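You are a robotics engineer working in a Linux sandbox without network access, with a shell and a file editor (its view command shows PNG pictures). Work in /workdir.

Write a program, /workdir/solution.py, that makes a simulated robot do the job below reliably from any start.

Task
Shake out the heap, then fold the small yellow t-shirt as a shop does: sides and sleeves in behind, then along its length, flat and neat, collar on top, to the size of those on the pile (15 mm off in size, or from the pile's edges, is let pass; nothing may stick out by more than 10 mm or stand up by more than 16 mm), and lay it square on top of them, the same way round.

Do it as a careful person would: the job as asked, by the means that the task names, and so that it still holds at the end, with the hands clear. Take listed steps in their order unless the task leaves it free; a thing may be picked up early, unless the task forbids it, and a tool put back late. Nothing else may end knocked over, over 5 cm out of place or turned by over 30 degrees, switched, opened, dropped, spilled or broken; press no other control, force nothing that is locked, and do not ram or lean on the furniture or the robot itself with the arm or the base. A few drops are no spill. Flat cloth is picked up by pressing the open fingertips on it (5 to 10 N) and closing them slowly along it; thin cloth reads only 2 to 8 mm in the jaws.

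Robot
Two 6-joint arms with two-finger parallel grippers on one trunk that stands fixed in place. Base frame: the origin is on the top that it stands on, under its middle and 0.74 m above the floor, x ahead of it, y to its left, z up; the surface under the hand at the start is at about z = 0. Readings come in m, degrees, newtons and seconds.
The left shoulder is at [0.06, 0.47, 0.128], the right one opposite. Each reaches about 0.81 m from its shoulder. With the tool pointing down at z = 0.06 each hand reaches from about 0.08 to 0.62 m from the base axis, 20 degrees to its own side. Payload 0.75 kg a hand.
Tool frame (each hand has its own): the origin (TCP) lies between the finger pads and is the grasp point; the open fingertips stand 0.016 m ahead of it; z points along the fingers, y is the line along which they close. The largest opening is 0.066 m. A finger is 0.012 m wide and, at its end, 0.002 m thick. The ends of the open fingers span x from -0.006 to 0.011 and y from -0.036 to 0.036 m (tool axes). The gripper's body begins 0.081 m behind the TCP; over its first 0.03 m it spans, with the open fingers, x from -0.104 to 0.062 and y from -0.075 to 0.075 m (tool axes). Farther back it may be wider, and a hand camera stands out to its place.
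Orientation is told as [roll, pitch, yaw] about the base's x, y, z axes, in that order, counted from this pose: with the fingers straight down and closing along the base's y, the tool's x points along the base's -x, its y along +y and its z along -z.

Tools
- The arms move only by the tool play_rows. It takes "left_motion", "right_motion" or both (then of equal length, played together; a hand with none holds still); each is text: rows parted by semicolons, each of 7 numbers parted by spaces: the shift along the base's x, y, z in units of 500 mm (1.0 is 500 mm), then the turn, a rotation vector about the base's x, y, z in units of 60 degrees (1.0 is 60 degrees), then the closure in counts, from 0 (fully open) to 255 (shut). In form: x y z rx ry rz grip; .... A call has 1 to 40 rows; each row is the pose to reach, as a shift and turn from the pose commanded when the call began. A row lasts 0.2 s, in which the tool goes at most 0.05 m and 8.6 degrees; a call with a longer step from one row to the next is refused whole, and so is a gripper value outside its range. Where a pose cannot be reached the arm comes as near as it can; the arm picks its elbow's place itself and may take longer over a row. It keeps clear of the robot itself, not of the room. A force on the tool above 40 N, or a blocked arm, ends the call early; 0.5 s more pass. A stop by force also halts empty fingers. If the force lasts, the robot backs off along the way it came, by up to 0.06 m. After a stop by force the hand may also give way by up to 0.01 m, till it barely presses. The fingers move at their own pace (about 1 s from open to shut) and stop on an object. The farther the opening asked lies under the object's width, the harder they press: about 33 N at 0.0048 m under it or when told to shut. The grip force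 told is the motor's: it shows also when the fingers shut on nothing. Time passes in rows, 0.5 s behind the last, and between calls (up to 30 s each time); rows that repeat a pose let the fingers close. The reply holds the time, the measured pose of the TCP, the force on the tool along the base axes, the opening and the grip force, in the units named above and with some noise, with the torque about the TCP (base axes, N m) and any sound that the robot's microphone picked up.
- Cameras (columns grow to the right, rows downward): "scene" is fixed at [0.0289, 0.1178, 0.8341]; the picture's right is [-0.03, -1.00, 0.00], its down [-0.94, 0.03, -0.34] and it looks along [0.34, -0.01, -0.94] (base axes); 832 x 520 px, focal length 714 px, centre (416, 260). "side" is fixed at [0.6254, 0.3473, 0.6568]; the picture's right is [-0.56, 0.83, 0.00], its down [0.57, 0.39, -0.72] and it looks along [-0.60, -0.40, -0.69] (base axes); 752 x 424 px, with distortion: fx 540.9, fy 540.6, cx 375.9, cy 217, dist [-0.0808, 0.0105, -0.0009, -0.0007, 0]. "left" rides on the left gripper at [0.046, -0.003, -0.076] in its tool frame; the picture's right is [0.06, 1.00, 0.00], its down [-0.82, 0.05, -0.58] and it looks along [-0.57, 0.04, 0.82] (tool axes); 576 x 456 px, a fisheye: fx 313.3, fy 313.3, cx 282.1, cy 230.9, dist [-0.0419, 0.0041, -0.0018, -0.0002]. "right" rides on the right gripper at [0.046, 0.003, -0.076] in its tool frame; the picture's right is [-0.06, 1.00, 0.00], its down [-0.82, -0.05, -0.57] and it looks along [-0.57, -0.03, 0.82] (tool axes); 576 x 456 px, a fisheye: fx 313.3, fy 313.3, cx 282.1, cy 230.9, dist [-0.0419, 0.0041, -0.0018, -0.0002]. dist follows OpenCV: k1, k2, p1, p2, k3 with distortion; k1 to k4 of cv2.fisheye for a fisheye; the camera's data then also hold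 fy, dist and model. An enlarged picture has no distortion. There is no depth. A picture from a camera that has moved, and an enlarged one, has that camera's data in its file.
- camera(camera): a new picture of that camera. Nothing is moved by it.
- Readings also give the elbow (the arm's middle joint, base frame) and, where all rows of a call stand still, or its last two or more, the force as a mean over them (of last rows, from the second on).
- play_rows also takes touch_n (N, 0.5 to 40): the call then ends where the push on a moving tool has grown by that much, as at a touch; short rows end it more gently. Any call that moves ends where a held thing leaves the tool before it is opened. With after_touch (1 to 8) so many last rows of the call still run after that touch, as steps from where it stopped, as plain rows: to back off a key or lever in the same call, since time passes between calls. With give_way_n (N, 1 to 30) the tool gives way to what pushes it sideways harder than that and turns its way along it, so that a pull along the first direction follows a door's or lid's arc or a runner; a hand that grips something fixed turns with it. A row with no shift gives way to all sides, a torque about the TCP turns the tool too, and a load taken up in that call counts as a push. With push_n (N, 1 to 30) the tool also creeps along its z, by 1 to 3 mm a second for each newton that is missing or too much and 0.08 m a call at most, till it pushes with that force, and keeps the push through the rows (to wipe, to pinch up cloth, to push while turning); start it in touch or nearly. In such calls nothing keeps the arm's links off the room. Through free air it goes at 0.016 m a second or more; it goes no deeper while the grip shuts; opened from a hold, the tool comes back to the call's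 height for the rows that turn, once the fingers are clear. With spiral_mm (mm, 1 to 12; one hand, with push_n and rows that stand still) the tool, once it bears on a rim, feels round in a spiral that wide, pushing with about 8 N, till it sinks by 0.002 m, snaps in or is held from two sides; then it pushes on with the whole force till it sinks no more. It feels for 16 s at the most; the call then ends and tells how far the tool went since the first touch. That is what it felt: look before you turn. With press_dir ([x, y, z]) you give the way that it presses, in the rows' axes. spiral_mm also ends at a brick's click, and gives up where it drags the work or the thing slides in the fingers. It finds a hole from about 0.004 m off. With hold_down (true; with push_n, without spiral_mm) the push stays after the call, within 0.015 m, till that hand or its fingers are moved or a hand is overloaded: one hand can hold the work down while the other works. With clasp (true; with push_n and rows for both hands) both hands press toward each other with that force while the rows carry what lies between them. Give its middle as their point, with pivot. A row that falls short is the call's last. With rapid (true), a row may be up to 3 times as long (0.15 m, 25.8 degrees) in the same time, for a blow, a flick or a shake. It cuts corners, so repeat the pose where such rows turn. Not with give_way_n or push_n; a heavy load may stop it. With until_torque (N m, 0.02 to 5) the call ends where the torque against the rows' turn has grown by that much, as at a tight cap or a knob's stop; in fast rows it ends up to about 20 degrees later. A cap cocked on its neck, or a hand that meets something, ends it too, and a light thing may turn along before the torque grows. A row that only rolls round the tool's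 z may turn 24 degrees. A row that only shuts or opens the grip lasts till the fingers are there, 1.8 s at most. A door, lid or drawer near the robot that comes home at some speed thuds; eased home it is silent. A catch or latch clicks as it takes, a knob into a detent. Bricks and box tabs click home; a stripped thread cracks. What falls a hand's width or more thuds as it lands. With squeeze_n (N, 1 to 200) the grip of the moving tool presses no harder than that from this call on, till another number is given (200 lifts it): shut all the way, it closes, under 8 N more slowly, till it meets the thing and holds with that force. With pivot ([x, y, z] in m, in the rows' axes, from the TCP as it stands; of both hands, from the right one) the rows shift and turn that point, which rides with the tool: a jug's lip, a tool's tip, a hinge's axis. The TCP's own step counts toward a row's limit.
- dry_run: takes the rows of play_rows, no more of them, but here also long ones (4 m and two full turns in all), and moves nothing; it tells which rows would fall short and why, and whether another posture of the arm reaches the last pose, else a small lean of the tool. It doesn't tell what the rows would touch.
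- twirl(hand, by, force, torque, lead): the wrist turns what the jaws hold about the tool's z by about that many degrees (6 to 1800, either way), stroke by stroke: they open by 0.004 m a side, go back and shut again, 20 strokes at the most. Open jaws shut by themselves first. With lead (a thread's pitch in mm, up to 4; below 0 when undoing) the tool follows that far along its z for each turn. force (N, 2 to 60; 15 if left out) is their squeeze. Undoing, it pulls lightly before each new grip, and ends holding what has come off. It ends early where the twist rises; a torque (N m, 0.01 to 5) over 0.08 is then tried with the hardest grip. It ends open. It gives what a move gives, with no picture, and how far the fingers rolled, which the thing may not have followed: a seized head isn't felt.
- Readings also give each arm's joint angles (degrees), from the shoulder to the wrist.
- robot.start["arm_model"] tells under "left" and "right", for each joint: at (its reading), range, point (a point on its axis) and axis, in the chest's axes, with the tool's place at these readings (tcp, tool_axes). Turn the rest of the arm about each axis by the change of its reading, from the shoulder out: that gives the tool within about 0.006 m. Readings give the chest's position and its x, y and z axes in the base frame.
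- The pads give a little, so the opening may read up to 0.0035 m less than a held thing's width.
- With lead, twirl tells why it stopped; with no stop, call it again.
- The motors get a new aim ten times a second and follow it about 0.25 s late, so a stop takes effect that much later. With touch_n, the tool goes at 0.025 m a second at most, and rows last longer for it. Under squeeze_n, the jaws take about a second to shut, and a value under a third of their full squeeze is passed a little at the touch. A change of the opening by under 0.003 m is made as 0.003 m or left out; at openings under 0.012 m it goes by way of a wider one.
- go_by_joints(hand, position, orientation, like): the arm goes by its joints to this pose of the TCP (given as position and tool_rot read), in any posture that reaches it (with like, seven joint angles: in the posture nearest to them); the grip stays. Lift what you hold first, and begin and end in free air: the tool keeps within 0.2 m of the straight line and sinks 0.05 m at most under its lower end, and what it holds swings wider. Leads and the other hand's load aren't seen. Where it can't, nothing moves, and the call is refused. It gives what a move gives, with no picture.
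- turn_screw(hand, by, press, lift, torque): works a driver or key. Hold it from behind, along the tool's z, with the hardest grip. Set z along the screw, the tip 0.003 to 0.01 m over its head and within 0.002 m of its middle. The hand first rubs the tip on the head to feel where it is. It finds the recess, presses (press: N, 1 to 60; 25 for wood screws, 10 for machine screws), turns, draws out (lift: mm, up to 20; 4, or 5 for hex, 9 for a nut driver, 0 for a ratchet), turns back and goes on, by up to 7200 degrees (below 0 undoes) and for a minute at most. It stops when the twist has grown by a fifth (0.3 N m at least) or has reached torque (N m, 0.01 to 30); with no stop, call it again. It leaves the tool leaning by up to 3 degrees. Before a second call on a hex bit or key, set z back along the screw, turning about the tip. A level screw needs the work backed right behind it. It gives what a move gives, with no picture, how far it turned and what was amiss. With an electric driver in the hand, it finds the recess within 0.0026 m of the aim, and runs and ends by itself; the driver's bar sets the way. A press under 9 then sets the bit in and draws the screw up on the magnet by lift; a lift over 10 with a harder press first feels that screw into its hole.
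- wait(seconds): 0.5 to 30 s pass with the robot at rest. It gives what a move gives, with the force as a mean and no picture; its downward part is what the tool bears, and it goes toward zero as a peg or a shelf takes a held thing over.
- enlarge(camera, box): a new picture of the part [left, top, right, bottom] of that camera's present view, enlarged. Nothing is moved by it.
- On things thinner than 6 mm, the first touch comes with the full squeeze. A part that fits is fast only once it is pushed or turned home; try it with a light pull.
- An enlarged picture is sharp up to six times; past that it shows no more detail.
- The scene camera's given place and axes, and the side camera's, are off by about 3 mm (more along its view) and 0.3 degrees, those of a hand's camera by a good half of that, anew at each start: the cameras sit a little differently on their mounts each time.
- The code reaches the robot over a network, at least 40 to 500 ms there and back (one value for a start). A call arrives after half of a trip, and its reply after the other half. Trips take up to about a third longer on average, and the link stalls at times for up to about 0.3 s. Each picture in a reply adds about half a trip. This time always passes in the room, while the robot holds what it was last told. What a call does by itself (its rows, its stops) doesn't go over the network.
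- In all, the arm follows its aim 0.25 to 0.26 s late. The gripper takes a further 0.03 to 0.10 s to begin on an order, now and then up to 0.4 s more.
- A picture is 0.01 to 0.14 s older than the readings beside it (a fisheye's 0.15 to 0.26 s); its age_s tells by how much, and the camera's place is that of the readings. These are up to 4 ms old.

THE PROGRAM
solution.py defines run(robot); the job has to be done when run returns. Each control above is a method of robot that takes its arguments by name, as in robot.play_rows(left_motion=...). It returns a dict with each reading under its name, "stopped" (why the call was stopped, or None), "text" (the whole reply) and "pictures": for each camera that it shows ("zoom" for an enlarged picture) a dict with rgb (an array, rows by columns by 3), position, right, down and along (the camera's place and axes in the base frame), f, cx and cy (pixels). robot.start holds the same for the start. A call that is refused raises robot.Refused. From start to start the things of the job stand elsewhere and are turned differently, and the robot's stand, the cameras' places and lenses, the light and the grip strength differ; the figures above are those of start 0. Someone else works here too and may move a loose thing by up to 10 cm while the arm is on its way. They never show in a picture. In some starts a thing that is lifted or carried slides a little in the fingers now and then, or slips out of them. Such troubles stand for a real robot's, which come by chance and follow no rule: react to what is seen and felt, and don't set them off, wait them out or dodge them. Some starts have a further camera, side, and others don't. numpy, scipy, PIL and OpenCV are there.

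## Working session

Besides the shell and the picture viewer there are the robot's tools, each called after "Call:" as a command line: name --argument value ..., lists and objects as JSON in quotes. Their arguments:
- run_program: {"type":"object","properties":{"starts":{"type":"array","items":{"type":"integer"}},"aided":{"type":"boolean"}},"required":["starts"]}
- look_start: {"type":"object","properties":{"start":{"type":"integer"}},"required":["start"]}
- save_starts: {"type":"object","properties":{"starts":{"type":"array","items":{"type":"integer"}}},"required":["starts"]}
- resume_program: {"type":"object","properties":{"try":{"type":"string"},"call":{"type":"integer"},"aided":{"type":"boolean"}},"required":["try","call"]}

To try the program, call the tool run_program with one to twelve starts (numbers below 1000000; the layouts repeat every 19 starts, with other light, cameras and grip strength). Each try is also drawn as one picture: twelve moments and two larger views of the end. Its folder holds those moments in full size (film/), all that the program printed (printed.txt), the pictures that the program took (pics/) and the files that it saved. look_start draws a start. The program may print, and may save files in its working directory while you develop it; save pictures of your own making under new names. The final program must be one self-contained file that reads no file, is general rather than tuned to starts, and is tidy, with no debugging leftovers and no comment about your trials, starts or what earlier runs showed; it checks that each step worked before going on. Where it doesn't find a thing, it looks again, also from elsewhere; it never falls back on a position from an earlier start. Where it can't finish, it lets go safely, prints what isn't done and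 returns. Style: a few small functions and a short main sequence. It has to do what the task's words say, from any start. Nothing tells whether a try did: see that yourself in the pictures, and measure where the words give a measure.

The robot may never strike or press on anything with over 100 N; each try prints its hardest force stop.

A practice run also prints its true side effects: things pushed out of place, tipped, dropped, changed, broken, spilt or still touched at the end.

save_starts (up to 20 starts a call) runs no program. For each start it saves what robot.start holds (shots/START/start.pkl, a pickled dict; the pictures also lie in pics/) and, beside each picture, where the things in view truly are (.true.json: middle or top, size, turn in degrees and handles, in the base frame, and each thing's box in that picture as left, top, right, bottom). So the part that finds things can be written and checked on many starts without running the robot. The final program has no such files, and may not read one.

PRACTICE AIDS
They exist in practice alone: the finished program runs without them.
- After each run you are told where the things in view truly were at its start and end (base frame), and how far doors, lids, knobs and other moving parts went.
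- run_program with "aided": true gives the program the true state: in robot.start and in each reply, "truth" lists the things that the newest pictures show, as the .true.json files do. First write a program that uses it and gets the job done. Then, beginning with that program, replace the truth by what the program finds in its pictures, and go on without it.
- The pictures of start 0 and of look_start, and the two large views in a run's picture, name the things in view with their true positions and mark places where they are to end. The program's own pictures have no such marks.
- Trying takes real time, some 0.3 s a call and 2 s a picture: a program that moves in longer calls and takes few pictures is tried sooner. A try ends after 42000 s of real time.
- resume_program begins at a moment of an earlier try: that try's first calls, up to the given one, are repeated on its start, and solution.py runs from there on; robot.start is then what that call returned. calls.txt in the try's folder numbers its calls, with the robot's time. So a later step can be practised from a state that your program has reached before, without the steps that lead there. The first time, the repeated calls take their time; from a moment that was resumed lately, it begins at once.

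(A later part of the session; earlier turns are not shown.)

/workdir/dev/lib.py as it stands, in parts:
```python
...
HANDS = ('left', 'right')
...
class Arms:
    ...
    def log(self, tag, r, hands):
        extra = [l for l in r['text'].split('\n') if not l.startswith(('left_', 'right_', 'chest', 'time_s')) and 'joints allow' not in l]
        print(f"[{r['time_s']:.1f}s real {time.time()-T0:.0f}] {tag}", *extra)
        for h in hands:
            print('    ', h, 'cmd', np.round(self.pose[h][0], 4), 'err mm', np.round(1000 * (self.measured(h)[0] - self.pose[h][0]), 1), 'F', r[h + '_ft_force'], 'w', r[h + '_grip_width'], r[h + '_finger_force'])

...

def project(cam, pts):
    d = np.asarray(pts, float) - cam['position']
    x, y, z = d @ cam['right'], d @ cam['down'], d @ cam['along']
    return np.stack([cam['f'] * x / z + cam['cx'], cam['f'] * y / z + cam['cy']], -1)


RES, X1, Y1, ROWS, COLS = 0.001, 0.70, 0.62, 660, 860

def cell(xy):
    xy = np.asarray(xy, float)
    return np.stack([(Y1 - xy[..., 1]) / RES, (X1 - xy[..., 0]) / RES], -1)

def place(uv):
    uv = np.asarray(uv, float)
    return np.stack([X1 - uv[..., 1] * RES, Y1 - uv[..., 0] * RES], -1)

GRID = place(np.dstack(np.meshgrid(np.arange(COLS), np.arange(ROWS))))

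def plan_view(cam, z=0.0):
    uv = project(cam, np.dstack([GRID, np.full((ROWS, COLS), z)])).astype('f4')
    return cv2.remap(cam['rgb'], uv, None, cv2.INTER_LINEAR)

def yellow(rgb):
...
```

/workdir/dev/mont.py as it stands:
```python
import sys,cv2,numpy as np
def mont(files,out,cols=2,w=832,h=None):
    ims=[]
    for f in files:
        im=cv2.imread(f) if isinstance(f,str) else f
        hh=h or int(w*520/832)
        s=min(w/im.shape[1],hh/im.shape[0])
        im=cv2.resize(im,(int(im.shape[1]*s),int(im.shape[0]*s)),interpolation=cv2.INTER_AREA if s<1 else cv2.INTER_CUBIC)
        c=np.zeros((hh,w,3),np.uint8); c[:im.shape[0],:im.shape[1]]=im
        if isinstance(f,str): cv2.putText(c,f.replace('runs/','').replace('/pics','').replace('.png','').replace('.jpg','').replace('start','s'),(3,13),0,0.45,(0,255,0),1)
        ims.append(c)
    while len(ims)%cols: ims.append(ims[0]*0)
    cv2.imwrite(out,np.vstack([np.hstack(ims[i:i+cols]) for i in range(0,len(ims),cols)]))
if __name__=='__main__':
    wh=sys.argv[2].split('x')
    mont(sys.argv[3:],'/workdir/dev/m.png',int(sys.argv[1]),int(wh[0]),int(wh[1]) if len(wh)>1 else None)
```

Call:
run_program --starts '[6,8,3,1,0,13,9,16]' --aided true

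```text
start 6: the program ran to its end; ended at 65 s after 18 calls; force stops 0; side effects: none; picture: runs/006_start6/film.png
truly, at the start (base frame, m): small yellow t-shirt middle [0.329, 0.113, 0.023], its own corners (two of the hem, then the upper outer ends) [[0.326, 0.204, 0.002], [0.255, 0.145, 0.014], [0.233, 0.075, 0.01], [0.435, 0.129, 0.001]], the middle of its top edge [0.277, 0.014, 0.013], 24% lying open; lens fluid bottle middle [0.345, -0.217, 0.037], turned -90.0 degrees; white dropper nozzle middle [0.275, -0.217, 0.014], turned 90.0 degrees; folded green t-shirt middle [0.3, 0.453, 0.03], turned -102.0 degrees; blue dropper cap middle [0.21, -0.217, 0.01], turned 90.0 degrees; folded orange t-shirt middle [0.305, 0.457, 0.01], turned -105.0 degrees; green tray middle [0.515, -0.31, 0.011], turned -90.0 degrees; red cloth middle [0.301, -0.399, 0.017], its own corners [[0.217, -0.335, 0.01], [0.269, -0.381, 0.001], [0.283, -0.527, 0.001], [0.404, -0.385, 0.001]], 29% lying open
truly, at the end (base frame, m): small yellow t-shirt middle [0.451, 0.108, 0.019], its own corners (two of the hem, then the upper outer ends) [[0.366, 0.075, 0.013], [0.335, 0.033, 0.019], [0.569, 0.204, 0.027], [0.555, 0.216, 0.005]], the middle of its top edge [0.458, 0.072, 0.055], 29% lying open; blue dropper cap middle [0.21, -0.217, 0.01], turned 90.0 degrees; folded green t-shirt middle [0.3, 0.453, 0.03], turned -102.0 degrees; white dropper nozzle middle [0.275, -0.217, 0.014], turned 90.0 degrees; lens fluid bottle middle [0.345, -0.217, 0.037], turned -90.0 degrees; folded orange t-shirt middle [0.305, 0.457, 0.01], turned -105.0 degrees; red cloth middle [0.301, -0.399, 0.017], its own corners [[0.217, -0.335, 0.01], [0.269, -0.381, 0.001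], [0.283, -0.527, 0.001], [0.404, -0.385, 0.001]], 29% lying open; green tray middle [0.515, -0.31, 0.011], turned -90.0 degrees

start 8: the program ran to its end; ended at 113 s after 36 calls; force stops 0; side effects: none; picture: runs/006_start8/film.png
truly, at the start (base frame, m): small yellow t-shirt middle [0.33, 0.115, 0.025], its own corners (two of the hem, then the upper outer ends) [[0.347, 0.089, 0.001], [0.426, 0.074, 0.002], [0.382, 0.052, 0.005], [0.283, 0.154, 0.008]], the middle of its top edge [0.352, 0.009, 0.002], 25% lying open; lens fluid bottle middle [0.345, -0.217, 0.037], turned -90.0 degrees; white dropper nozzle middle [0.275, -0.217, 0.014], turned 90.0 degrees; blue dropper cap middle [0.21, -0.217, 0.01], turned 90.0 degrees; folded green t-shirt middle [0.417, 0.479, 0.03], turned -89.0 degrees; folded orange t-shirt middle [0.423, 0.485, 0.01], turned -92.0 degrees
truly, at the end (base frame, m): small yellow t-shirt middle [0.428, 0.166, 0.018], its own corners (two of the hem, then the upper outer ends) [[0.554, 0.17, 0.018], [0.426, 0.112, 0.002], [0.384, 0.144, 0.001], [0.372, 0.139, 0.029]], the middle of its top edge [0.301, 0.209, 0.005], 33% lying open; blue dropper cap middle [0.21, -0.217, 0.01], turned 90.0 degrees; white dropper nozzle middle [0.275, -0.217, 0.014], turned 90.0 degrees; lens fluid bottle middle [0.345, -0.217, 0.037], turned -90.0 degrees; red cloth middle [0.301, -0.399, 0.017], its own corners [[0.217, -0.335, 0.01], [0.269, -0.381, 0.001], [0.283, -0.527, 0.001], [0.403, -0.385, 0.001]], 29% lying open; folded green t-shirt middle [0.417, 0.479, 0.03], turned -89.0 degrees; folded orange t-shirt middle [0.423, 0.485, 0.01], turned -92.0 degrees; green tray middle [0.515, -0.31, 0.011],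 turned -90.0 degrees

start 3: the program ran to its end; ended at 87 s after 27 calls; force stops 0; side effects: none; picture: runs/006_start3/film.png
truly, at the start (base frame, m): small yellow t-shirt middle [0.335, 0.115, 0.023], its own corners (two of the hem, then the upper outer ends) [[0.392, 0.186, 0.002], [0.3, 0.188, 0.015], [0.238, 0.148, 0.01], [0.426, 0.058, 0.001]], the middle of its top edge [0.231, 0.073, 0.013], 24% lying open; folded green t-shirt middle [0.324, 0.409, 0.03], turned -105.0 degrees; folded orange t-shirt middle [0.328, 0.412, 0.01], turned -108.0 degrees; lens fluid bottle middle [0.345, -0.217, 0.037], turned -90.0 degrees; white dropper nozzle middle [0.275, -0.217, 0.014], turned 90.0 degrees; blue dropper cap middle [0.21, -0.217, 0.01], turned 90.0 degrees; green tray middle [0.515, -0.31, 0.011], turned -90.0 degrees
truly, at the end (base frame, m): small yellow t-shirt middle [0.474, 0.147, 0.017], its own corners (two of the hem, then the upper outer ends) [[0.564, 0.145, 0.017], [0.536, 0.025, 0.03], [0.422, 0.16, 0.006], [0.428, 0.148, 0.001]], the middle of its top edge [0.357, 0.119, 0.002], 32% lying open; blue dropper cap middle [0.21, -0.217, 0.01], turned 90.0 degrees; folded green t-shirt middle [0.324, 0.409, 0.03], turned -105.0 degrees; white dropper nozzle middle [0.275, -0.217, 0.014], turned 90.0 degrees; lens fluid bottle middle [0.345, -0.217, 0.037], turned -90.0 degrees; folded orange t-shirt middle [0.328, 0.412, 0.01], turned -108.0 degrees; red cloth middle [0.301, -0.399, 0.017], its own corners [[0.217, -0.335, 0.01], [0.269, -0.381, 0.001], [0.283, -0.527, 0.001], [0.404, -0.385, 0.001]], 29% lying open; green tray middle [0.515, -0.31, 0.011], turned -90.0 degrees

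start 1: the program ran to its end; ended at 110 s after 36 calls; force stops 0; side effects: none; picture: runs/006_start1/film.png
truly, at the start (base frame, m): small yellow t-shirt middle [0.339, 0.095, 0.025], its own corners (two of the hem, then the upper outer ends) [[0.325, 0.123, 0.001], [0.249, 0.149, 0.002], [0.296, 0.164, 0.005], [0.379, 0.049, 0.008]], the middle of its top edge [0.332, 0.203, 0.002], 25% lying open; lens fluid bottle middle [0.345, -0.217, 0.037], turned -90.0 degrees; white dropper nozzle middle [0.275, -0.217, 0.014], turned 90.0 degrees; blue dropper cap middle [0.21, -0.217, 0.01], turned 90.0 degrees; folded green t-shirt middle [0.355, 0.475, 0.03], turned -114.0 degrees; folded orange t-shirt middle [0.358, 0.477, 0.01], turned -116.0 degrees; green tray middle [0.515, -0.31, 0.011], turned -90.0 degrees; red cloth middle [0.301, -0.399, 0.017], its own corners [[0.217, -0.335, 0.01], [0.269, -0.381, 0.001], [0.283, -0.527, 0.001], [0.403, -0.385, 0.001]], 29% lying open
truly, at the end (base frame, m): small yellow t-shirt middle [0.511, 0.104, 0.015], its own corners (two of the hem, then the upper outer ends) [[0.548, 0.166, 0.029], [0.521, -0.061, 0.035], [0.428, 0.047, 0.001], [0.405, 0.17, 0.011]], the middle of its top edge [0.505, 0.221, 0.021], 32% lying open; blue dropper cap middle [0.21, -0.217, 0.01], turned 90.0 degrees; white dropper nozzle middle [0.275, -0.217, 0.014], turned 90.0 degrees; lens fluid bottle middle [0.345, -0.217, 0.037], turned -90.0 degrees; red cloth middle [0.301, -0.399, 0.017], its own corners [[0.217, -0.335, 0.01], [0.269, -0.381, 0.001], [0.283, -0.527, 0.001], [0.403, -0.385, 0.001]], 29% lying open; folded green t-shirt middle [0.355, 0.475, 0.03], turned -114.0 degrees; folded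 orange t-shirt middle [0.358, 0.477, 0.01], turned -116.0 degrees; green tray middle [0.515, -0.31, 0.011], turned -90.0 degrees

start 0: the program ran to its end; ended at 62 s after 18 calls; force stops 0; side effects: none; picture: runs/006_start0/film.png
truly, at the start (base frame, m): small yellow t-shirt middle [0.334, 0.095, 0.023], its own corners (two of the hem, then the upper outer ends) [[0.269, 0.032, 0.002], [0.36, 0.019, 0.014], [0.426, 0.051, 0.01], [0.25, 0.163, 0.001]], the middle of its top edge [0.441, 0.124, 0.013], 24% lying open; lens fluid bottle middle [0.345, -0.217, 0.037], turned -90.0 degrees; white dropper nozzle middle [0.275, -0.217, 0.014], turned 90.0 degrees; blue dropper cap middle [0.21, -0.217, 0.01], turned 90.0 degrees; folded green t-shirt middle [0.339, 0.412, 0.03], turned -125.0 degrees; folded orange t-shirt middle [0.34, 0.416, 0.01], turned -128.0 degrees; green tray middle [0.515, -0.31, 0.011], turned -90.0 degrees; red cloth middle [0.301, -0.399, 0.017], its own corners [[0.217, -0.335, 0.01], [0.269, -0.381, 0.001], [0.283, -0.527, 0.001], [0.404, -0.385, 0.001]], 29% lying open
truly, at the end (base frame, m): small yellow t-shirt middle [0.456, 0.088, 0.014], its own corners (two of the hem, then the upper outer ends) [[0.326, -0.048, 0.002], [0.372, 0.026, 0.002], [0.52, -0.008, 0.009], [0.427, 0.118, 0.042]], the middle of its top edge [0.589, 0.214, 0.02], 38% lying open; blue dropper cap middle [0.21, -0.217, 0.01], turned 90.0 degrees; white dropper nozzle middle [0.275, -0.217, 0.014], turned 90.0 degrees; folded green t-shirt middle [0.339, 0.412, 0.03], turned -125.0 degrees; lens fluid bottle middle [0.345, -0.217, 0.037], turned -90.0 degrees; folded orange t-shirt middle [0.34, 0.416, 0.01],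 turned -128.0 degrees; red cloth middle [0.301, -0.399, 0.017], its own corners [[0.217, -0.335, 0.01], [0.269, -0.381, 0.001], [0.283, -0.527, 0.001], [0.404, -0.385, 0.001]], 29% lying open; green tray middle [0.515, -0.31, 0.011], turned -90.0 degrees; nylon glide ring middle [0.12, -0.645, 0.006], turned 90.0 degrees

start 13: the program ran to its end; ended at 119 s after 36 calls; force stops 0; side effects: none; picture: runs/006_start13/film.png
truly, at the start (base frame, m): small yellow t-shirt middle [0.325, 0.111, 0.025], its own corners (two of the hem, then the upper outer ends) [[0.354, 0.097, 0.001], [0.43, 0.124, 0.002], [0.402, 0.083, 0.005], [0.266, 0.122, 0.008]], the middle of its top edge [0.397, 0.03, 0.002], 25% lying open; folded green t-shirt middle [0.416, 0.441, 0.03], turned -122.0 degrees; lens fluid bottle middle [0.345, -0.217, 0.037], turned -90.0 degrees; white dropper nozzle middle [0.275, -0.217, 0.014], turned 90.0 degrees; folded orange t-shirt middle [0.417, 0.446, 0.01], turned -124.0 degrees; blue dropper cap middle [0.21, -0.217, 0.01], turned 90.0 degrees; green tray middle [0.515, -0.31, 0.011], turned -90.0 degrees; red cloth middle [0.301, -0.399, 0.017], its own corners [[0.217, -0.335, 0.01], [0.269, -0.381, 0.001], [0.283, -0.527, 0.001], [0.404, -0.385, 0.001]], 29% lying open
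truly, at the end (base frame, m): small yellow t-shirt middle [0.444, 0.013, 0.012], its own corners (two of the hem, then the upper outer ends) [[0.544, 0.166, 0.002], [0.301, 0.157, 0.011], [0.318, -0.124, 0.001], [0.443, -0.065, 0.001]], the middle of its top edge [0.499, -0.055, 0.041], 53% lying open; blue dropper cap middle [0.21, -0.217, 0.01], turned 90.0 degrees; white dropper nozzle middle [0.275, -0.217, 0.014], turned 90.0 degrees; lens fluid bottle middle [0.345, -0.217, 0.037], turned -90.0 degrees; red cloth middle [0.301, -0.399, 0.017], its own corners [[0.217, -0.335, 0.01], [0.269, -0.381, 0.001], [0.283, -0.527, 0.001], [0.404, -0.385, 0.001]], 29% lying open; folded green t-shirt middle [0.416, 0.441, 0.03], turned -122.0 degrees; folded orange t-shirt middle [0.417, 0.446, 0.01], turned -124.0 degrees; green tray middle [0.515, -0.31, 0.011], turned -90.0 degrees; nylon glide ring middle [0.12, -0.645, 0.006], turned 90.0 degrees

start 9: the program ran to its end; ended at 106 s after 36 calls; force stops 0; side effects: none; picture: runs/006_start9/film.png
truly, at the start (base frame, m): small yellow t-shirt middle [0.341, 0.098, 0.023], its own corners (two of the hem, then the upper outer ends) [[0.347, 0.007, 0.002], [0.416, 0.067, 0.014], [0.436, 0.138, 0.01], [0.236, 0.079, 0.001]], the middle of its top edge [0.391, 0.198, 0.013], 24% lying open; lens fluid bottle middle [0.345, -0.217, 0.037], turned -90.0 degrees; white dropper nozzle middle [0.275, -0.217, 0.014], turned 90.0 degrees; blue dropper cap middle [0.21, -0.217, 0.01], turned 90.0 degrees; folded green t-shirt middle [0.323, 0.438, 0.03], turned -79.0 degrees; green tray middle [0.515, -0.31, 0.011], turned -90.0 degrees; folded orange t-shirt middle [0.327, 0.448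, 0.01], turned -81.0 degrees; red cloth middle [0.301, -0.399, 0.017], its own corners [[0.217, -0.335, 0.01], [0.269, -0.381, 0.001], [0.283, -0.527, 0.001], [0.404, -0.385, 0.001]], 29% lying open
truly, at the end (base frame, m): small yellow t-shirt middle [0.492, -0.04, 0.017], its own corners (two of the hem, then the upper outer ends) [[0.523, 0.16, 0.03], [0.583, -0.059, 0.002], [0.341, -0.079, 0.012], [0.45, -0.022, 0.003]], the middle of its top edge [0.433, -0.177, 0.002], 33% lying open; blue dropper cap middle [0.21, -0.217, 0.01], turned 90.0 degrees; folded green t-shirt middle [0.323, 0.438, 0.03], turned -79.0 degrees; white dropper nozzle middle [0.275, -0.217, 0.014], turned 90.0 degrees; folded orange t-shirt middle [0.327, 0.448, 0.01], turned -81.0 degrees; lens fluid bottle middle [0.345, -0.217, 0.037], turned -90.0 degrees; red cloth middle [0.301, -0.399, 0.017], its own corners [[0.217, -0.335, 0.01], [0.269, -0.381, 0.001], [0.283, -0.527, 0.001], [0.404, -0.385, 0.001]], 29% lying open; green tray middle [0.515, -0.31, 0.011], turned -90.0 degrees; nylon glide ring middle [0.12, -0.645, 0.006], turned 90.0 degrees

start 16: the program ran to its end; ended at 104 s after 36 calls; force stops 0; side effects: none; picture: runs/006_start16/film.png
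truly, at the start (base frame, m): small yellow t-shirt middle [0.346, 0.108, 0.025], its own corners (two of the hem, then the upper outer ends) [[0.316, 0.096, 0.001], [0.286, 0.022, 0.002], [0.274, 0.07, 0.005], [0.394, 0.146, 0.008]], the middle of its top edge [0.237, 0.109, 0.002], 25% lying open; lens fluid bottle middle [0.345, -0.217, 0.037], turned -90.0 degrees; white dropper nozzle middle [0.275, -0.217, 0.014], turned 90.0 degrees; blue dropper cap middle [0.21, -0.217, 0.01], turned 90.0 degrees; green tray middle [0.515, -0.31, 0.011], turned -90.0 degrees; red cloth middle [0.301, -0.399, 0.017], its own corners [[0.217, -0.335, 0.01], [0.269, -0.381, 0.001], [0.283, -0.527, 0.001], [0.404, -0.385, 0.001]], 29% lying open; folded green t-shirt middle [0.434, 0.466, 0.03], turned -114.0 degrees; folded orange t-shirt middle [0.437, 0.467, 0.01], turned -117.0 degrees
truly, at the end (base frame, m): small yellow t-shirt middle [0.415, 0.045, 0.007], its own corners (two of the hem, then the upper outer ends) [[0.569, 0.179, 0.002], [0.568, -0.084, 0.005], [0.326, -0.102, 0.001], [0.314, 0.162, 0.015]], the middle of its top edge [0.256, 0.061, 0.005], 78% lying open; blue dropper cap middle [0.21, -0.217, 0.01], turned 90.0 degrees; white dropper nozzle middle [0.275, -0.217, 0.014], turned 90.0 degrees; lens fluid bottle middle [0.345, -0.217, 0.037], turned -90.0 degrees; red cloth middle [0.301, -0.399, 0.017], its own corners [[0.217, -0.335, 0.01], [0.269, -0.381, 0.001], [0.283, -0.527, 0.001], [0.404, -0.385, 0.001]], 29% lying open; folded green t-shirt middle [0.434, 0.466, 0.03], turned -114.0 degrees; folded orange t-shirt middle [0.437, 0.467, 0.01], turned -117.0 degrees; green tray middle [0.515, -0.31, 0.011], turned -90.0 degrees
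```

```bash
cd /workdir; for d in runs/006*; do grep real $d/log.txt | tail -1; done
cat > dev/tops.py <<'EOF'
import sys,glob,cv2,numpy as np
from mont import mont
run=sys.argv[1]; w=int(sys.argv[2]); pat=sys.argv[3] if len(sys.argv)>3 else 'top*.jpg'
ds=sorted(glob.glob(f'runs/{run}_start*'),key=lambda d:int(d.split('start')[1].split('_')[0]))
fs=[sorted(glob.glob(d+'/'+pat)) for d in ds]
n=max(map(len,fs))
im=cv2.imread([f for f in fs if f][0][0]); h=int(w*im.shape[0]/im.shape[1])
blank=np.zeros((h,w,3),'u1')
mont([f[i] if i<len(f) else blank for i in range(n) for f in fs],'/workdir/dev/m.png',len(fs),w,h)
EOF
python3 dev/tops.py 006 245
```

```text
[61.6s real 660] lay (34 rows)
[109.0s real 1245] off (14 rows)
[118.1s real 1273] off (14 rows)
[103.7s real 1011] off (14 rows)
[86.9s real 922] off (14 rows)
[64.1s real 722] lay (34 rows)
[111.8s real 1222] off (14 rows)
[105.8s real 1260] off (14 rows)
```

View /workdir/dev/m.png

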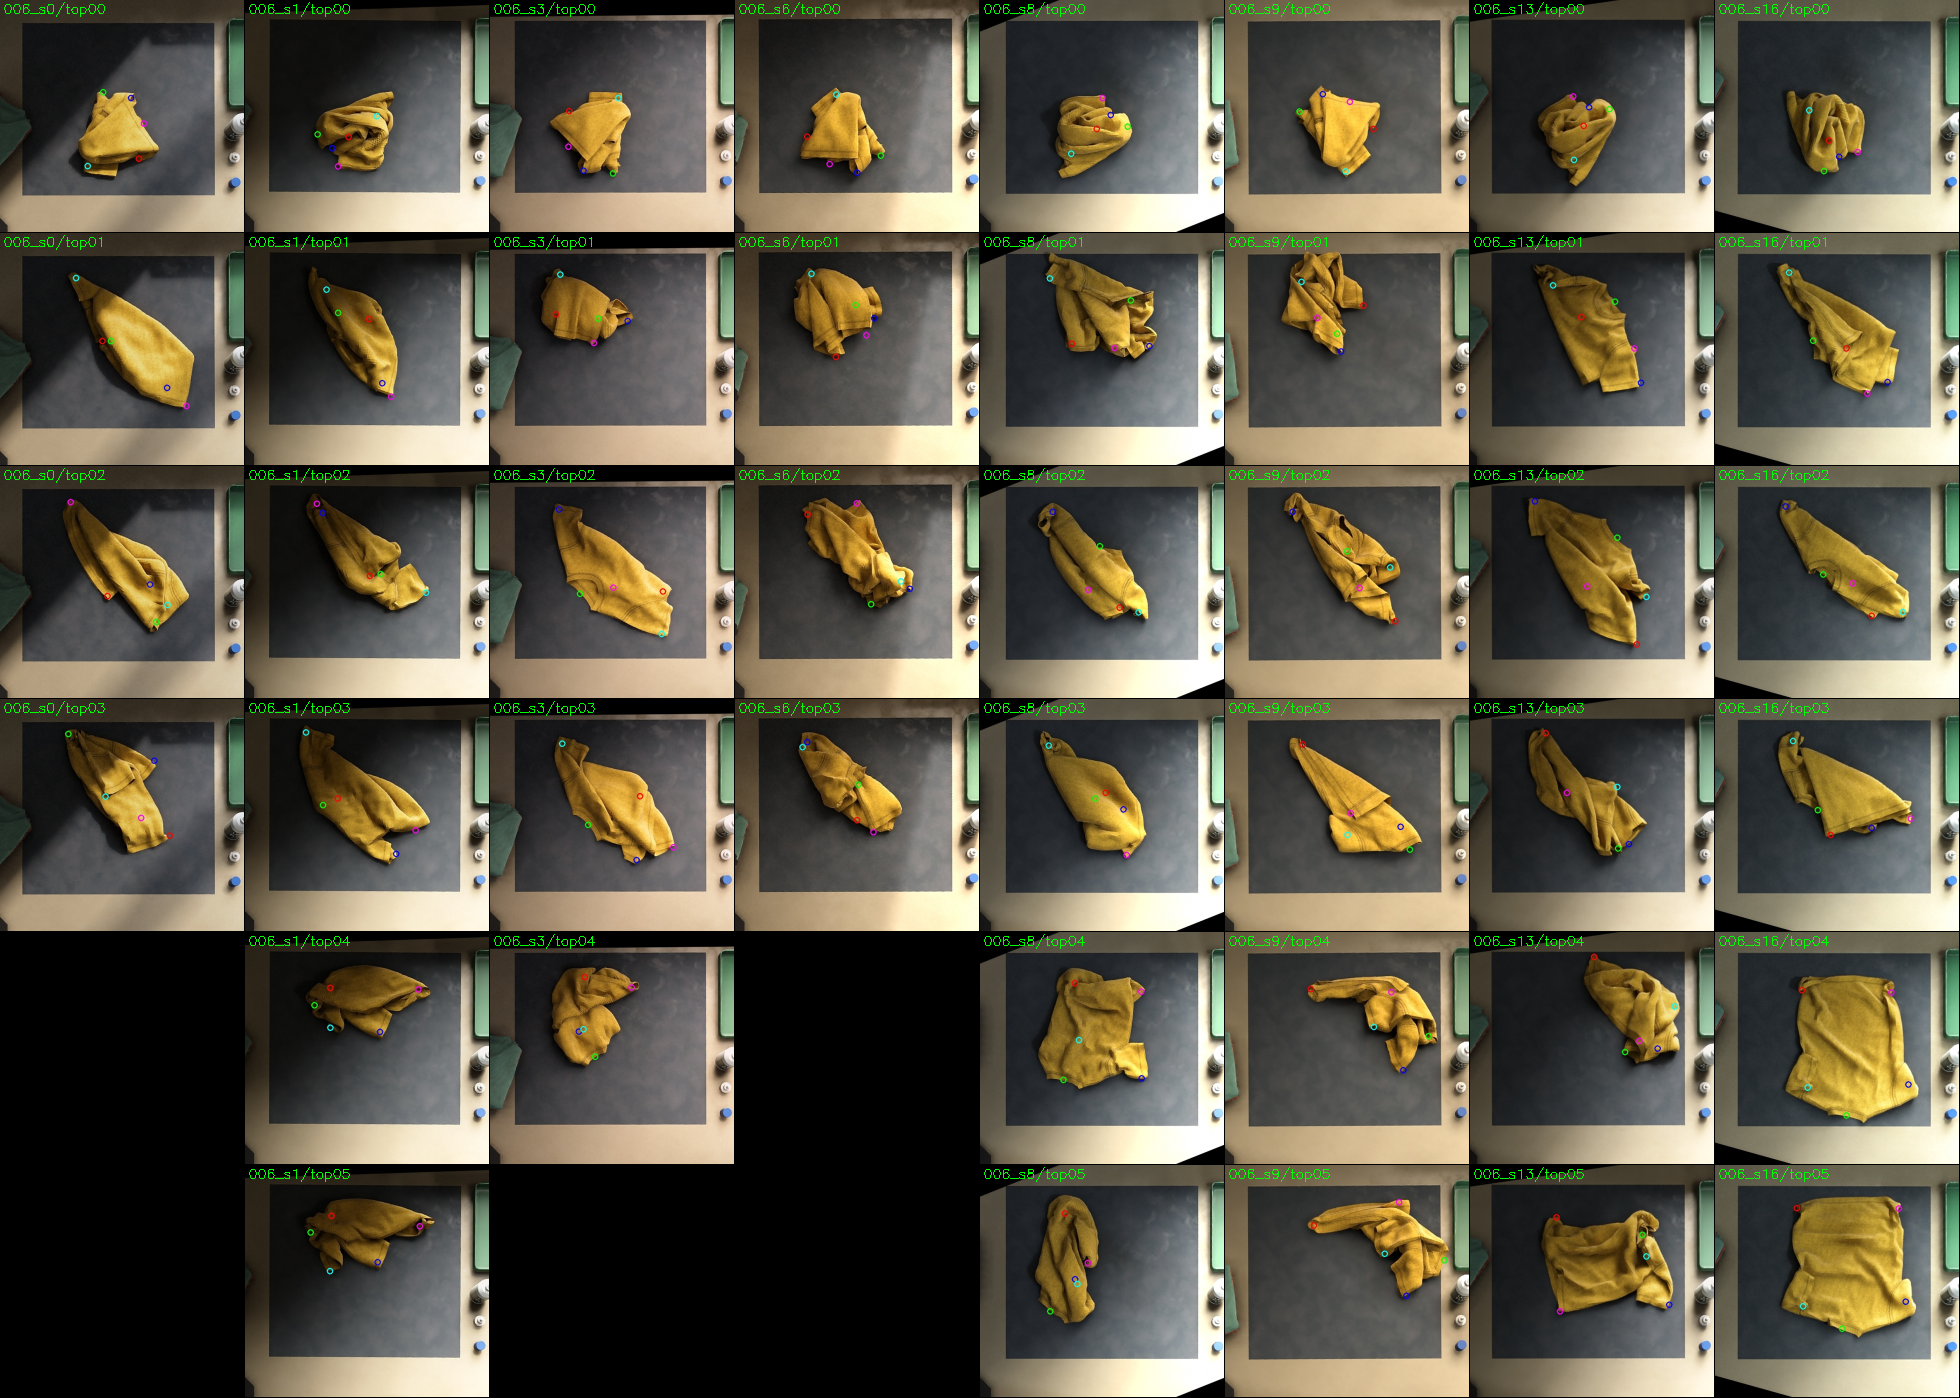

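```bash
cd /workdir
python3 dev/mont.py 2 900 runs/006_start16/pics/*zoom.png runs/006_start13/pics/*zoom.png; tail -32 runs/006_start16/log.txt | cut -c1-170
```

```text
[75.7s real 781] shake (6 rows)
     left cmd [0.17 0.17 0.44] err mm [ 1.2 -2.2 -4.2] F [0.1, 2.2, -3.8] w 0.0032 7.7
     right cmd [ 0.17 -0.07  0.44] err mm [ 1.9  2.4 -8.8] F [0.2, 3.1, 3.3] w 0.0029 7.0
[79.3s real 802] lay (15 rows)
     left cmd [0.54 0.17 0.03] err mm [-12.3  -1.6  -9.9] F [-9.2, 3.2, 2.5] w 0.0032 8.3
     right cmd [ 0.54 -0.07  0.03] err mm [ -6.3  -1.8 -13.3] F [-10.6, -7.5, 2.2] w 0.0029 7.6
[83.4s real 820] off (14 rows)
     left cmd [0.2 0.4 0.2] err mm [-0.1  0.9 -4.4] F [3.5, -2.1, 2.5] w 0.0508 0.1
     right cmd [ 0.2  -0.28  0.2 ] err mm [ 2.   0.5 -7.4] F [3.8, 3.6, 1.2] w 0.0505 0.0
   truth [[0.529, 0.165, 0.032], [0.523, -0.065, 0.012], [0.285, -0.109, 0.001], [0.277, 0.15, 0.013]] neck [0.206, 0.05, 0.004] open 0.79 top 0.034 {'centre': [0.375, 0.
[87.2s real 828] down (13 rows)
     right cmd [ 0.509  -0.058   0.0188] err mm [-1.3 -3.1 -1.7] F [-7.2, -5.9, 9.8] w 0.0475 0.1
     left cmd [0.5173 0.1556 0.019 ] err mm [-3.1  3.3 -0.9] F [4.0, -2.7, 9.8] w 0.0479 0.1
[89.8s real 860] pinch (3 rows)
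     right cmd [ 0.509  -0.058   0.0188] err mm [ 1.  -2.1 -2.1] F [-8.4, -6.0, 8.3] w 0.0032 33.1
     left cmd [0.5173 0.1556 0.019 ] err mm [-7.5 -3.  -0.9] F [4.2, -3.6, 9.6] w 0.0024 33.3
[90.9s real 871]  (2 rows)
     left cmd [0.5173 0.1556 0.099 ] err mm [ -8.7   2.2 -26.8] F [0.1, -0.6, -3.7] w 0.0022 33.0
     right cmd [ 0.509  -0.058   0.0988] err mm [ -0.9  -3.4 -27.3] F [11.9, 10.8, -0.3] w 0.0032 33.1
[94.1s real 912] up (13 rows)
     left cmd [0.2  0.17 0.48] err mm [-3.6  1.3 -6.6] F [-2.3, 4.4, -10.5] w 0.0022 33.0
     right cmd [ 0.2  -0.07  0.48] err mm [  5.1   5.4 -14.6] F [-0.7, -1.3, -6.1] w 0.0032 33.1
[96.0s real 929] shake (6 rows)
     left cmd [0.17 0.17 0.44] err mm [-3.8 -0.2 -1.2] F [1.0, -2.7, 2.3] w 0.0022 33.3
     right cmd [ 0.17 -0.07  0.44] err mm [ 2.2  3.9 -9.1] F [-1.4, -5.2, -8.5] w 0.0032 32.7
[99.6s real 986] lay (15 rows)
     left cmd [0.54 0.17 0.03] err mm [-11.4   0.1  -8.5] F [-7.7, 3.7, 1.3] w 0.0022 33.2
     right cmd [ 0.54 -0.07  0.03] err mm [ -6.2   2.4 -11.2] F [-10.6, -6.9, 1.2] w 0.0032 32.5
[103.7s real 1011] off (14 rows)
     left cmd [0.2 0.4 0.2] err mm [ 0.7  0.7 -2.8] F [3.6, -2.0, 2.5] w 0.051 0.0
     right cmd [ 0.2  -0.28  0.2 ] err mm [ 4.6  0.5 -5.2] F [3.4, 2.9, 1.8] w 0.0505 0.1
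   truth [[0.569, 0.179, 0.002], [0.568, -0.084, 0.005], [0.326, -0.102, 0.001], [0.314, 0.162, 0.015]] neck [0.256, 0.061, 0.005] open 0.78 top 0.034 {'centre': [0.415, 
```

View /workdir/dev/m.png

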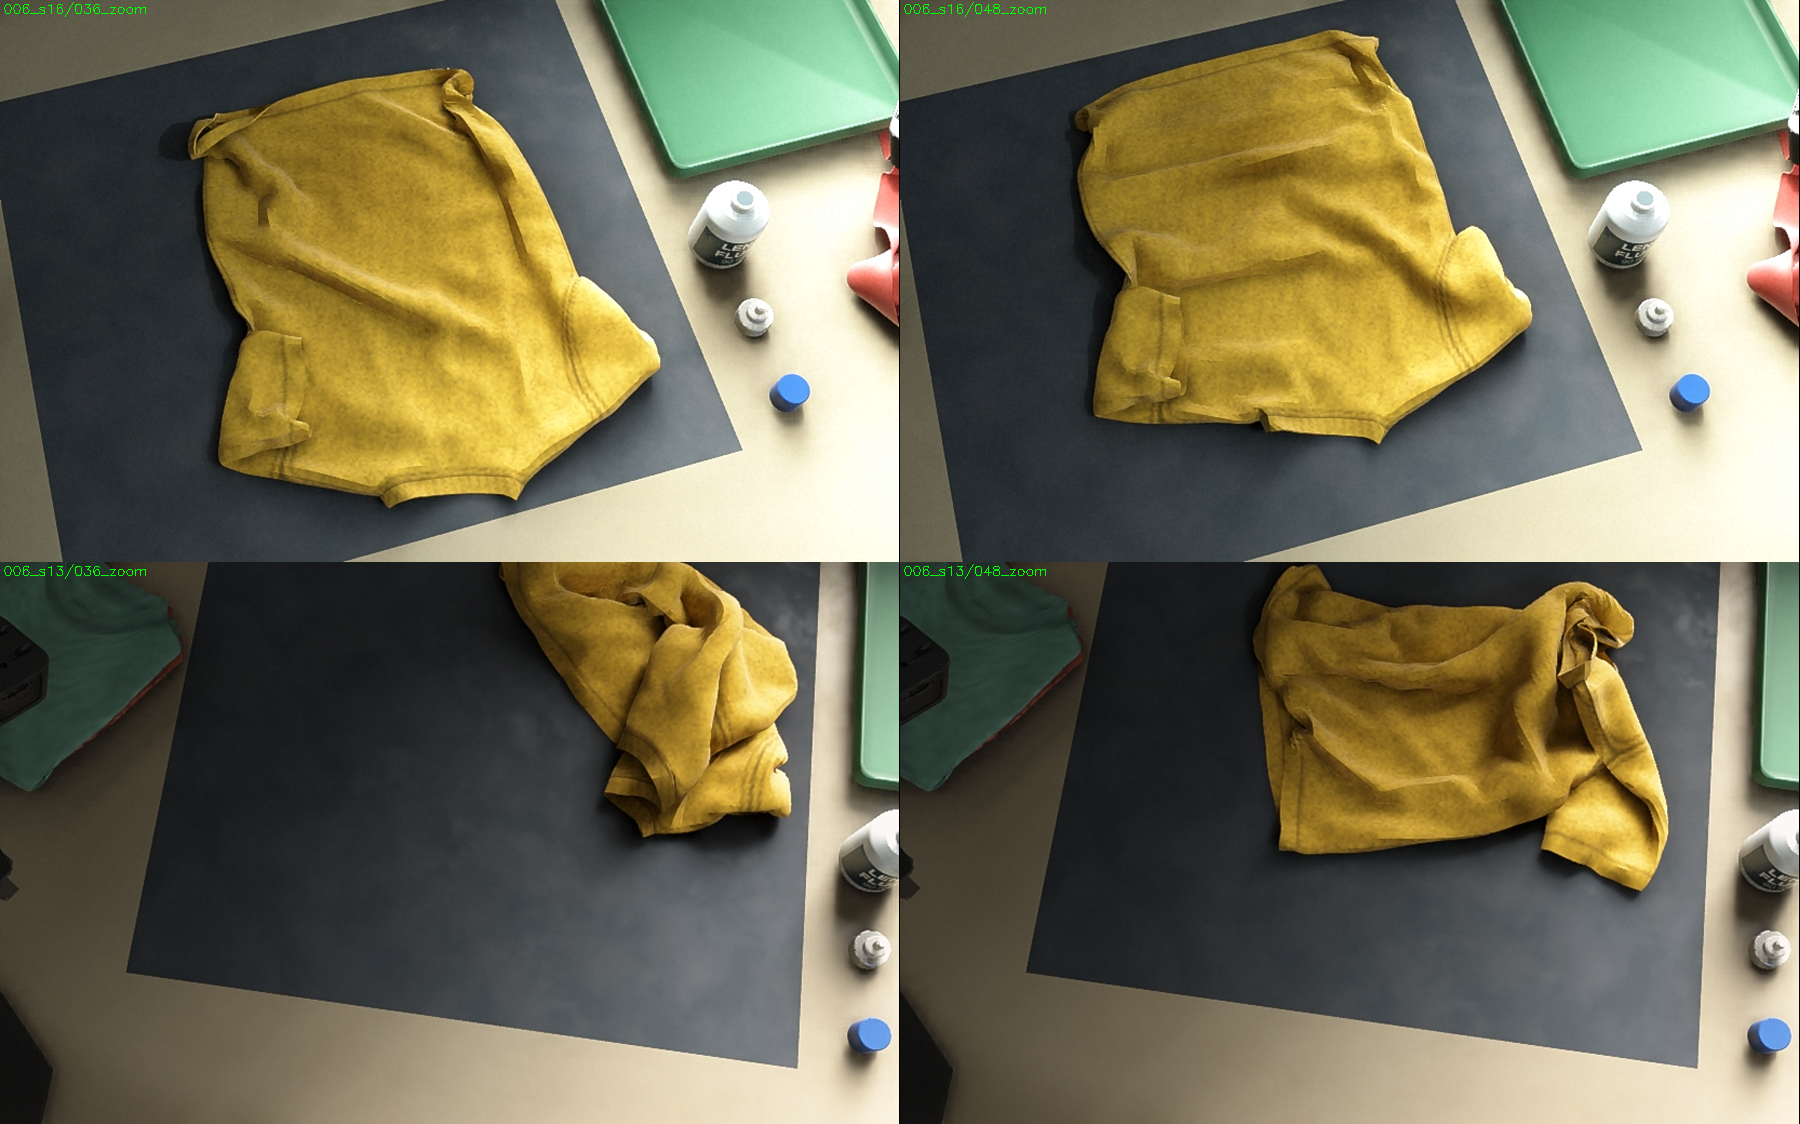

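```bash
cd /workdir; python3 - <<'EOF'
import cv2,numpy as np,sys
sys.path.insert(0,'dev')
from mont import mont
a=cv2.imread('runs/006_start16/pics/036_zoom.png');b=cv2.imread('runs/006_start16/pics/048_zoom.png')
t=[cv2.imread(f'runs/006_start16/top0{i}.jpg') for i in (1,2,3)]
mont([a[280:460,160:340],b[230:410,140:320],a[230:410,480:660]]+[x[40:480,100:540] for x in t],'dev/m.png',3,540,540)
EOF
grep -A1 pinch runs/006_start16/log.txt | cut -c1-150 | head -8
```

```text
[9.3s real 58] pinch (3 rows)
     left cmd [0.4295 0.1924 0.019 ] err mm [-3.  -3.1  0.1] F [-2.0, 1.0, 8.9] w 0.0032 33.0
--
[28.4s real 294] pinch (3 rows)
     left cmd [ 0.3059 -0.0559  0.019 ] err mm [5.8 5.5 1.1] F [-4.1, 11.6, 6.5] w 0.0029 33.0
--
[47.4s real 530] pinch (3 rows)
     left cmd [ 0.3052 -0.0917  0.0187] err mm [5.6 4.3 2.7] F [-2.2, 8.5, 9.6] w 0.003 28.1
```

View /workdir/dev/m.png

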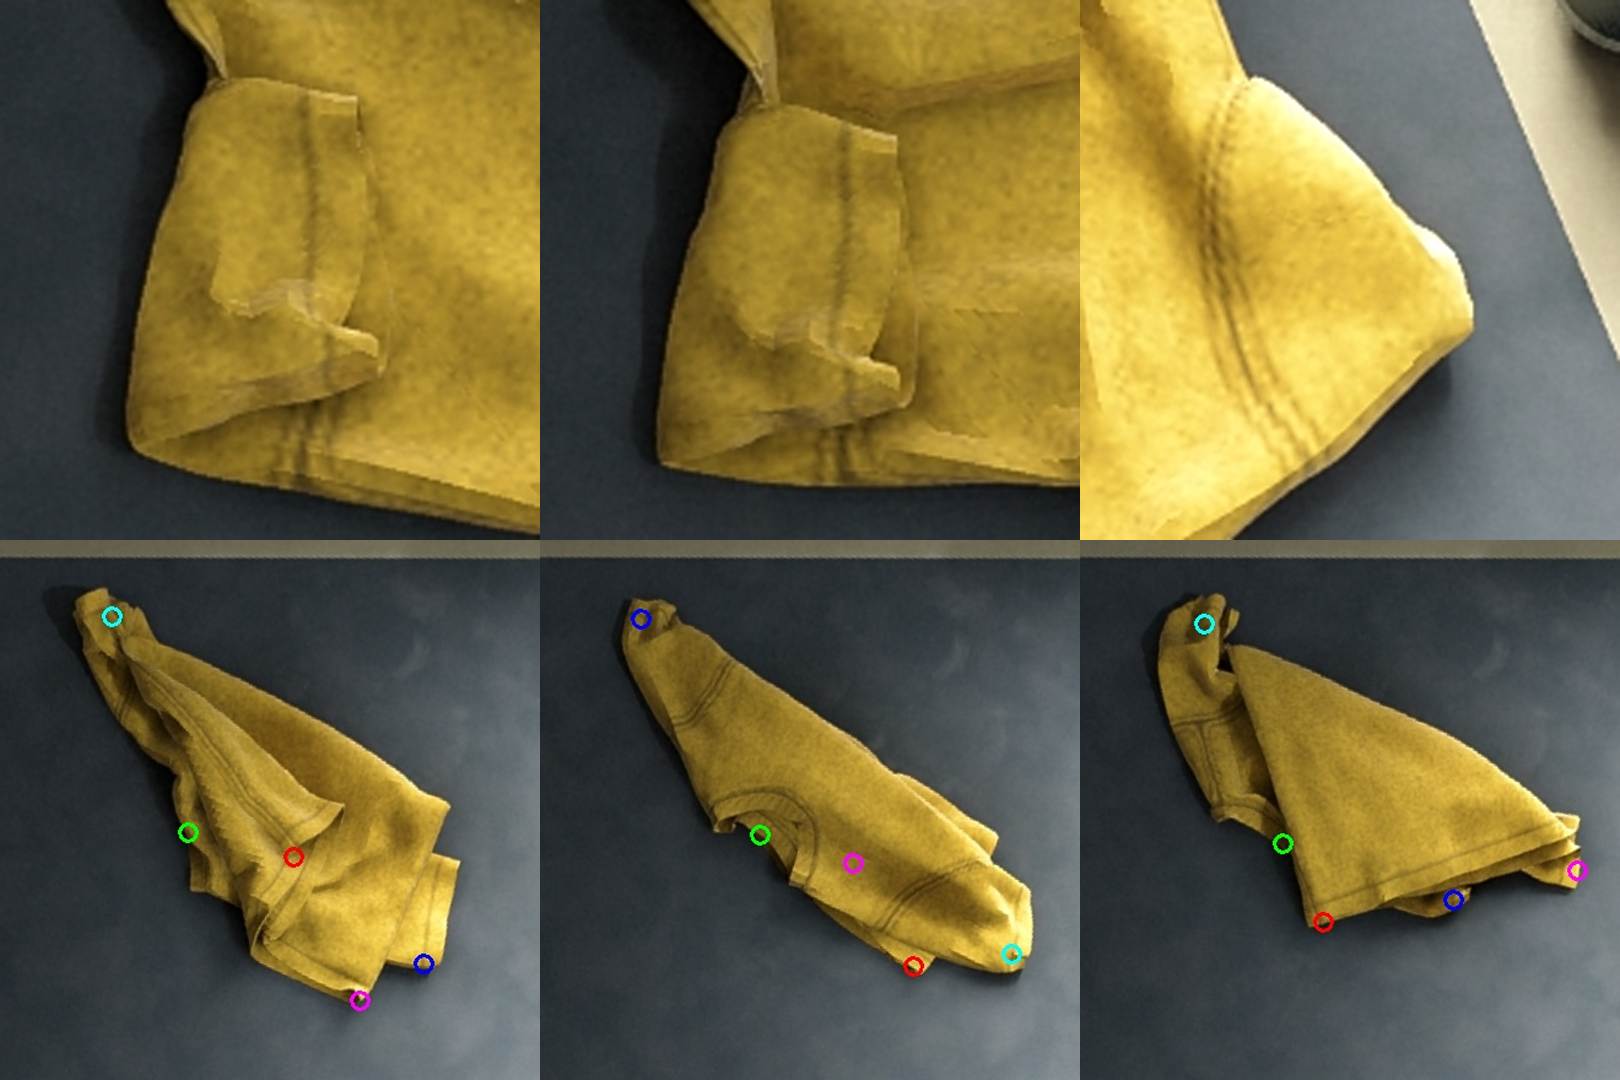

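```bash
cd /workdir
python3 - <<'EOF'
s=open('dev/lib.py').read()
old=s[s.index('def project'):s.index('RES, X1')]
s=s.replace(old,'''def project(cam, pts):
    d = np.asarray(pts, float) - cam['position']
    x, y, z = d @ cam['right'], d @ cam['down'], d @ cam['along']
    if cam.get('model') == 'fisheye':
        r = np.hypot(x, y) + 1e-9
        a = np.arctan2(r, z)
        s = a * np.polyval([*cam['dist'][::-1], 1], a * a) / r
    else:
        s = 1 / np.maximum(z, 1e-3)
    return np.stack([cam['f'] * x * s + cam['cx'], cam['f'] * y * s + cam['cy']], -1)

def rays(cam, uv):
    q = (np.asarray(uv, float) - [cam['cx'], cam['cy']]) / cam['f']
    r = np.linalg.norm(q, axis=-1, keepdims=True) + 1e-9
    if cam.get('model') == 'fisheye':
        a = np.linspace(0, 1.5, 200)
        a = np.interp(r, a * np.polyval([*cam['dist'][::-1], 1], a * a), a)
    else:
        a = np.arctan(r)
    return (q / r * np.sin(a)) @ np.array([cam['right'], cam['down']]) + np.cos(a) * cam['along']

''')
open('dev/lib.py','w').write(s)
EOF
cat > dev/t2.py <<'EOF'
import pickle,sys,builtins
from lib import *
from mont import mont
from scipy.optimize import minimize
from scipy.ndimage import map_coordinates
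print=builtins.print
C=np.array([[.18,-.165],[.18,.335],[.63,.335],[.63,-.165]])
t=np.linspace(0.02,.98,60)[:,None]
P=np.vstack([C[i]*(1-t)+C[(i+1)%4]*t for i in range(4)])
N=np.vstack([np.tile(n,(60,1)) for n in [(-1,0),(0,1),(1,0),(0,-1)]])
z=lambda a:np.c_[a,np.zeros(len(a))]
def mod(c,x):
    R=Rot.from_rotvec(x[:3],degrees=True); c=dict(c)
    for k in('right','down','along'): c[k]=R.apply(c[k])
    c['position']=c['position']+x[3:]*0.005
    return c
ims=[]
for i in range(0,8):
    s=pickle.load(open(f'shots/{i}/start.pkl','rb'))
    for h in HANDS:
        c=s['pictures'][h]; f=c['rgb'].astype('f4'); g=np.log((f[...,0]+8)/(f[...,2]+8))
        x=np.zeros(6)
        for sg,d in[(8,.015),(4,.008),(1.5,.003)]:
            gb=cv2.GaussianBlur(np.clip(g,-.15,.3),(0,0),sg)
            def cost(x):
                m=mod(c,x); a=project(m,z(P+N*d)); b=project(m,z(P-N*d))
                return -(map_coordinates(gb,a.T[::-1],order=1,mode='nearest')-map_coordinates(gb,b.T[::-1],order=1,mode='nearest')).mean()+1e-4*(x[3:]**2).sum()*sg
            x=minimize(cost,x,method='BFGS',options={'eps':.05}).x
        m=mod(c,x); R=Rot.from_rotvec(x[:3],degrees=True)
        tcp=np.array(s[h+'_position']); 
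        print(i,h,np.round(x[:3],1),np.round(x[3:]*5,1),'tcp',np.round(1000*(m['position']+R.apply(tcp-c['position'])-tcp),1))
        im=c['rgb'][:,:,::-1].copy()
        for cc,col in((c,(0,0,255)),(m,(0,255,0))):
            for p in project(cc,z(P)): cv2.circle(im,tuple(int(v) for v in p),2,col,-1)
        ims.append(im)
mont(ims[:10],'dev/m.png',5,360,285)
EOF
python3 dev/t2.py
```

```text
0 left [ 0.5 -0.5  2.1] [-1.3  2.5  1.6] tcp [-0.8  4.9  2.1]
0 right [ 0.9 -1.9 -1.1] [-6.5  4.8 -3. ] tcp [-4.1  5.  -1.5]
1 left [ 3.8  0.3 -2.4] [-1.2  1.1 -0.7] tcp [-1.4  4.2 -0.7]
1 right [-0.4  1.6 -0.1] [-3.4 -2.6 -1.7] tcp [-5.5 -3.2 -2.9]
2 left [-0.7 -1.6  2.2] [-0.7 -1.  -1.6] tcp [ 1.2 -0.1 -0.4]
2 right [ 2.7  3.2 -2.1] [-1.9 -6.7  9.7] tcp [-6.4 -4.7  7.2]
3 left [-1.  -0.1 -2.3] [-2.9 10.4 -3.3] tcp [-2.7  7.2 -3.3]
3 right [2.5 2.9 2.8] [-3.6 -1.5  6.6] tcp [-7.5  4.1  4.4]
4 left [ 0.8 -1.   2.2] [-5.5  8.7  1.3] tcp [-4.3 11.6  2.2]
4 right [1.9 1.  3. ] [ 0.2 -2.1  4.4] tcp [-1.1  2.8  3.6]
5 left [-2.3 -0.5  3.8] [-1.8  4.   1.6] tcp [-1.3  4.   1.9]
5 right [1.  0.6 0.7] [ 0.4  2.5 -2.8] tcp [-0.4  4.5 -3.3]
6 left [ 3.8 -3.5 -0.2] [-0.2 -1.  -0.9] tcp [4.4 3.7 2.5]
6 right [-0.8 -0.6  2.8] [-3.8 -1.4  4.2] tcp [-2.9 -0.1  4.8]
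7 left [-0.1 -0.3 -1.3] [1.  2.1 0.5] tcp [1.4 1.  0.7]
7 right [5.2 0.2 1.1] [-2.8 -3.6  3.4] tcp [-3.1  4.3  3.3]
```

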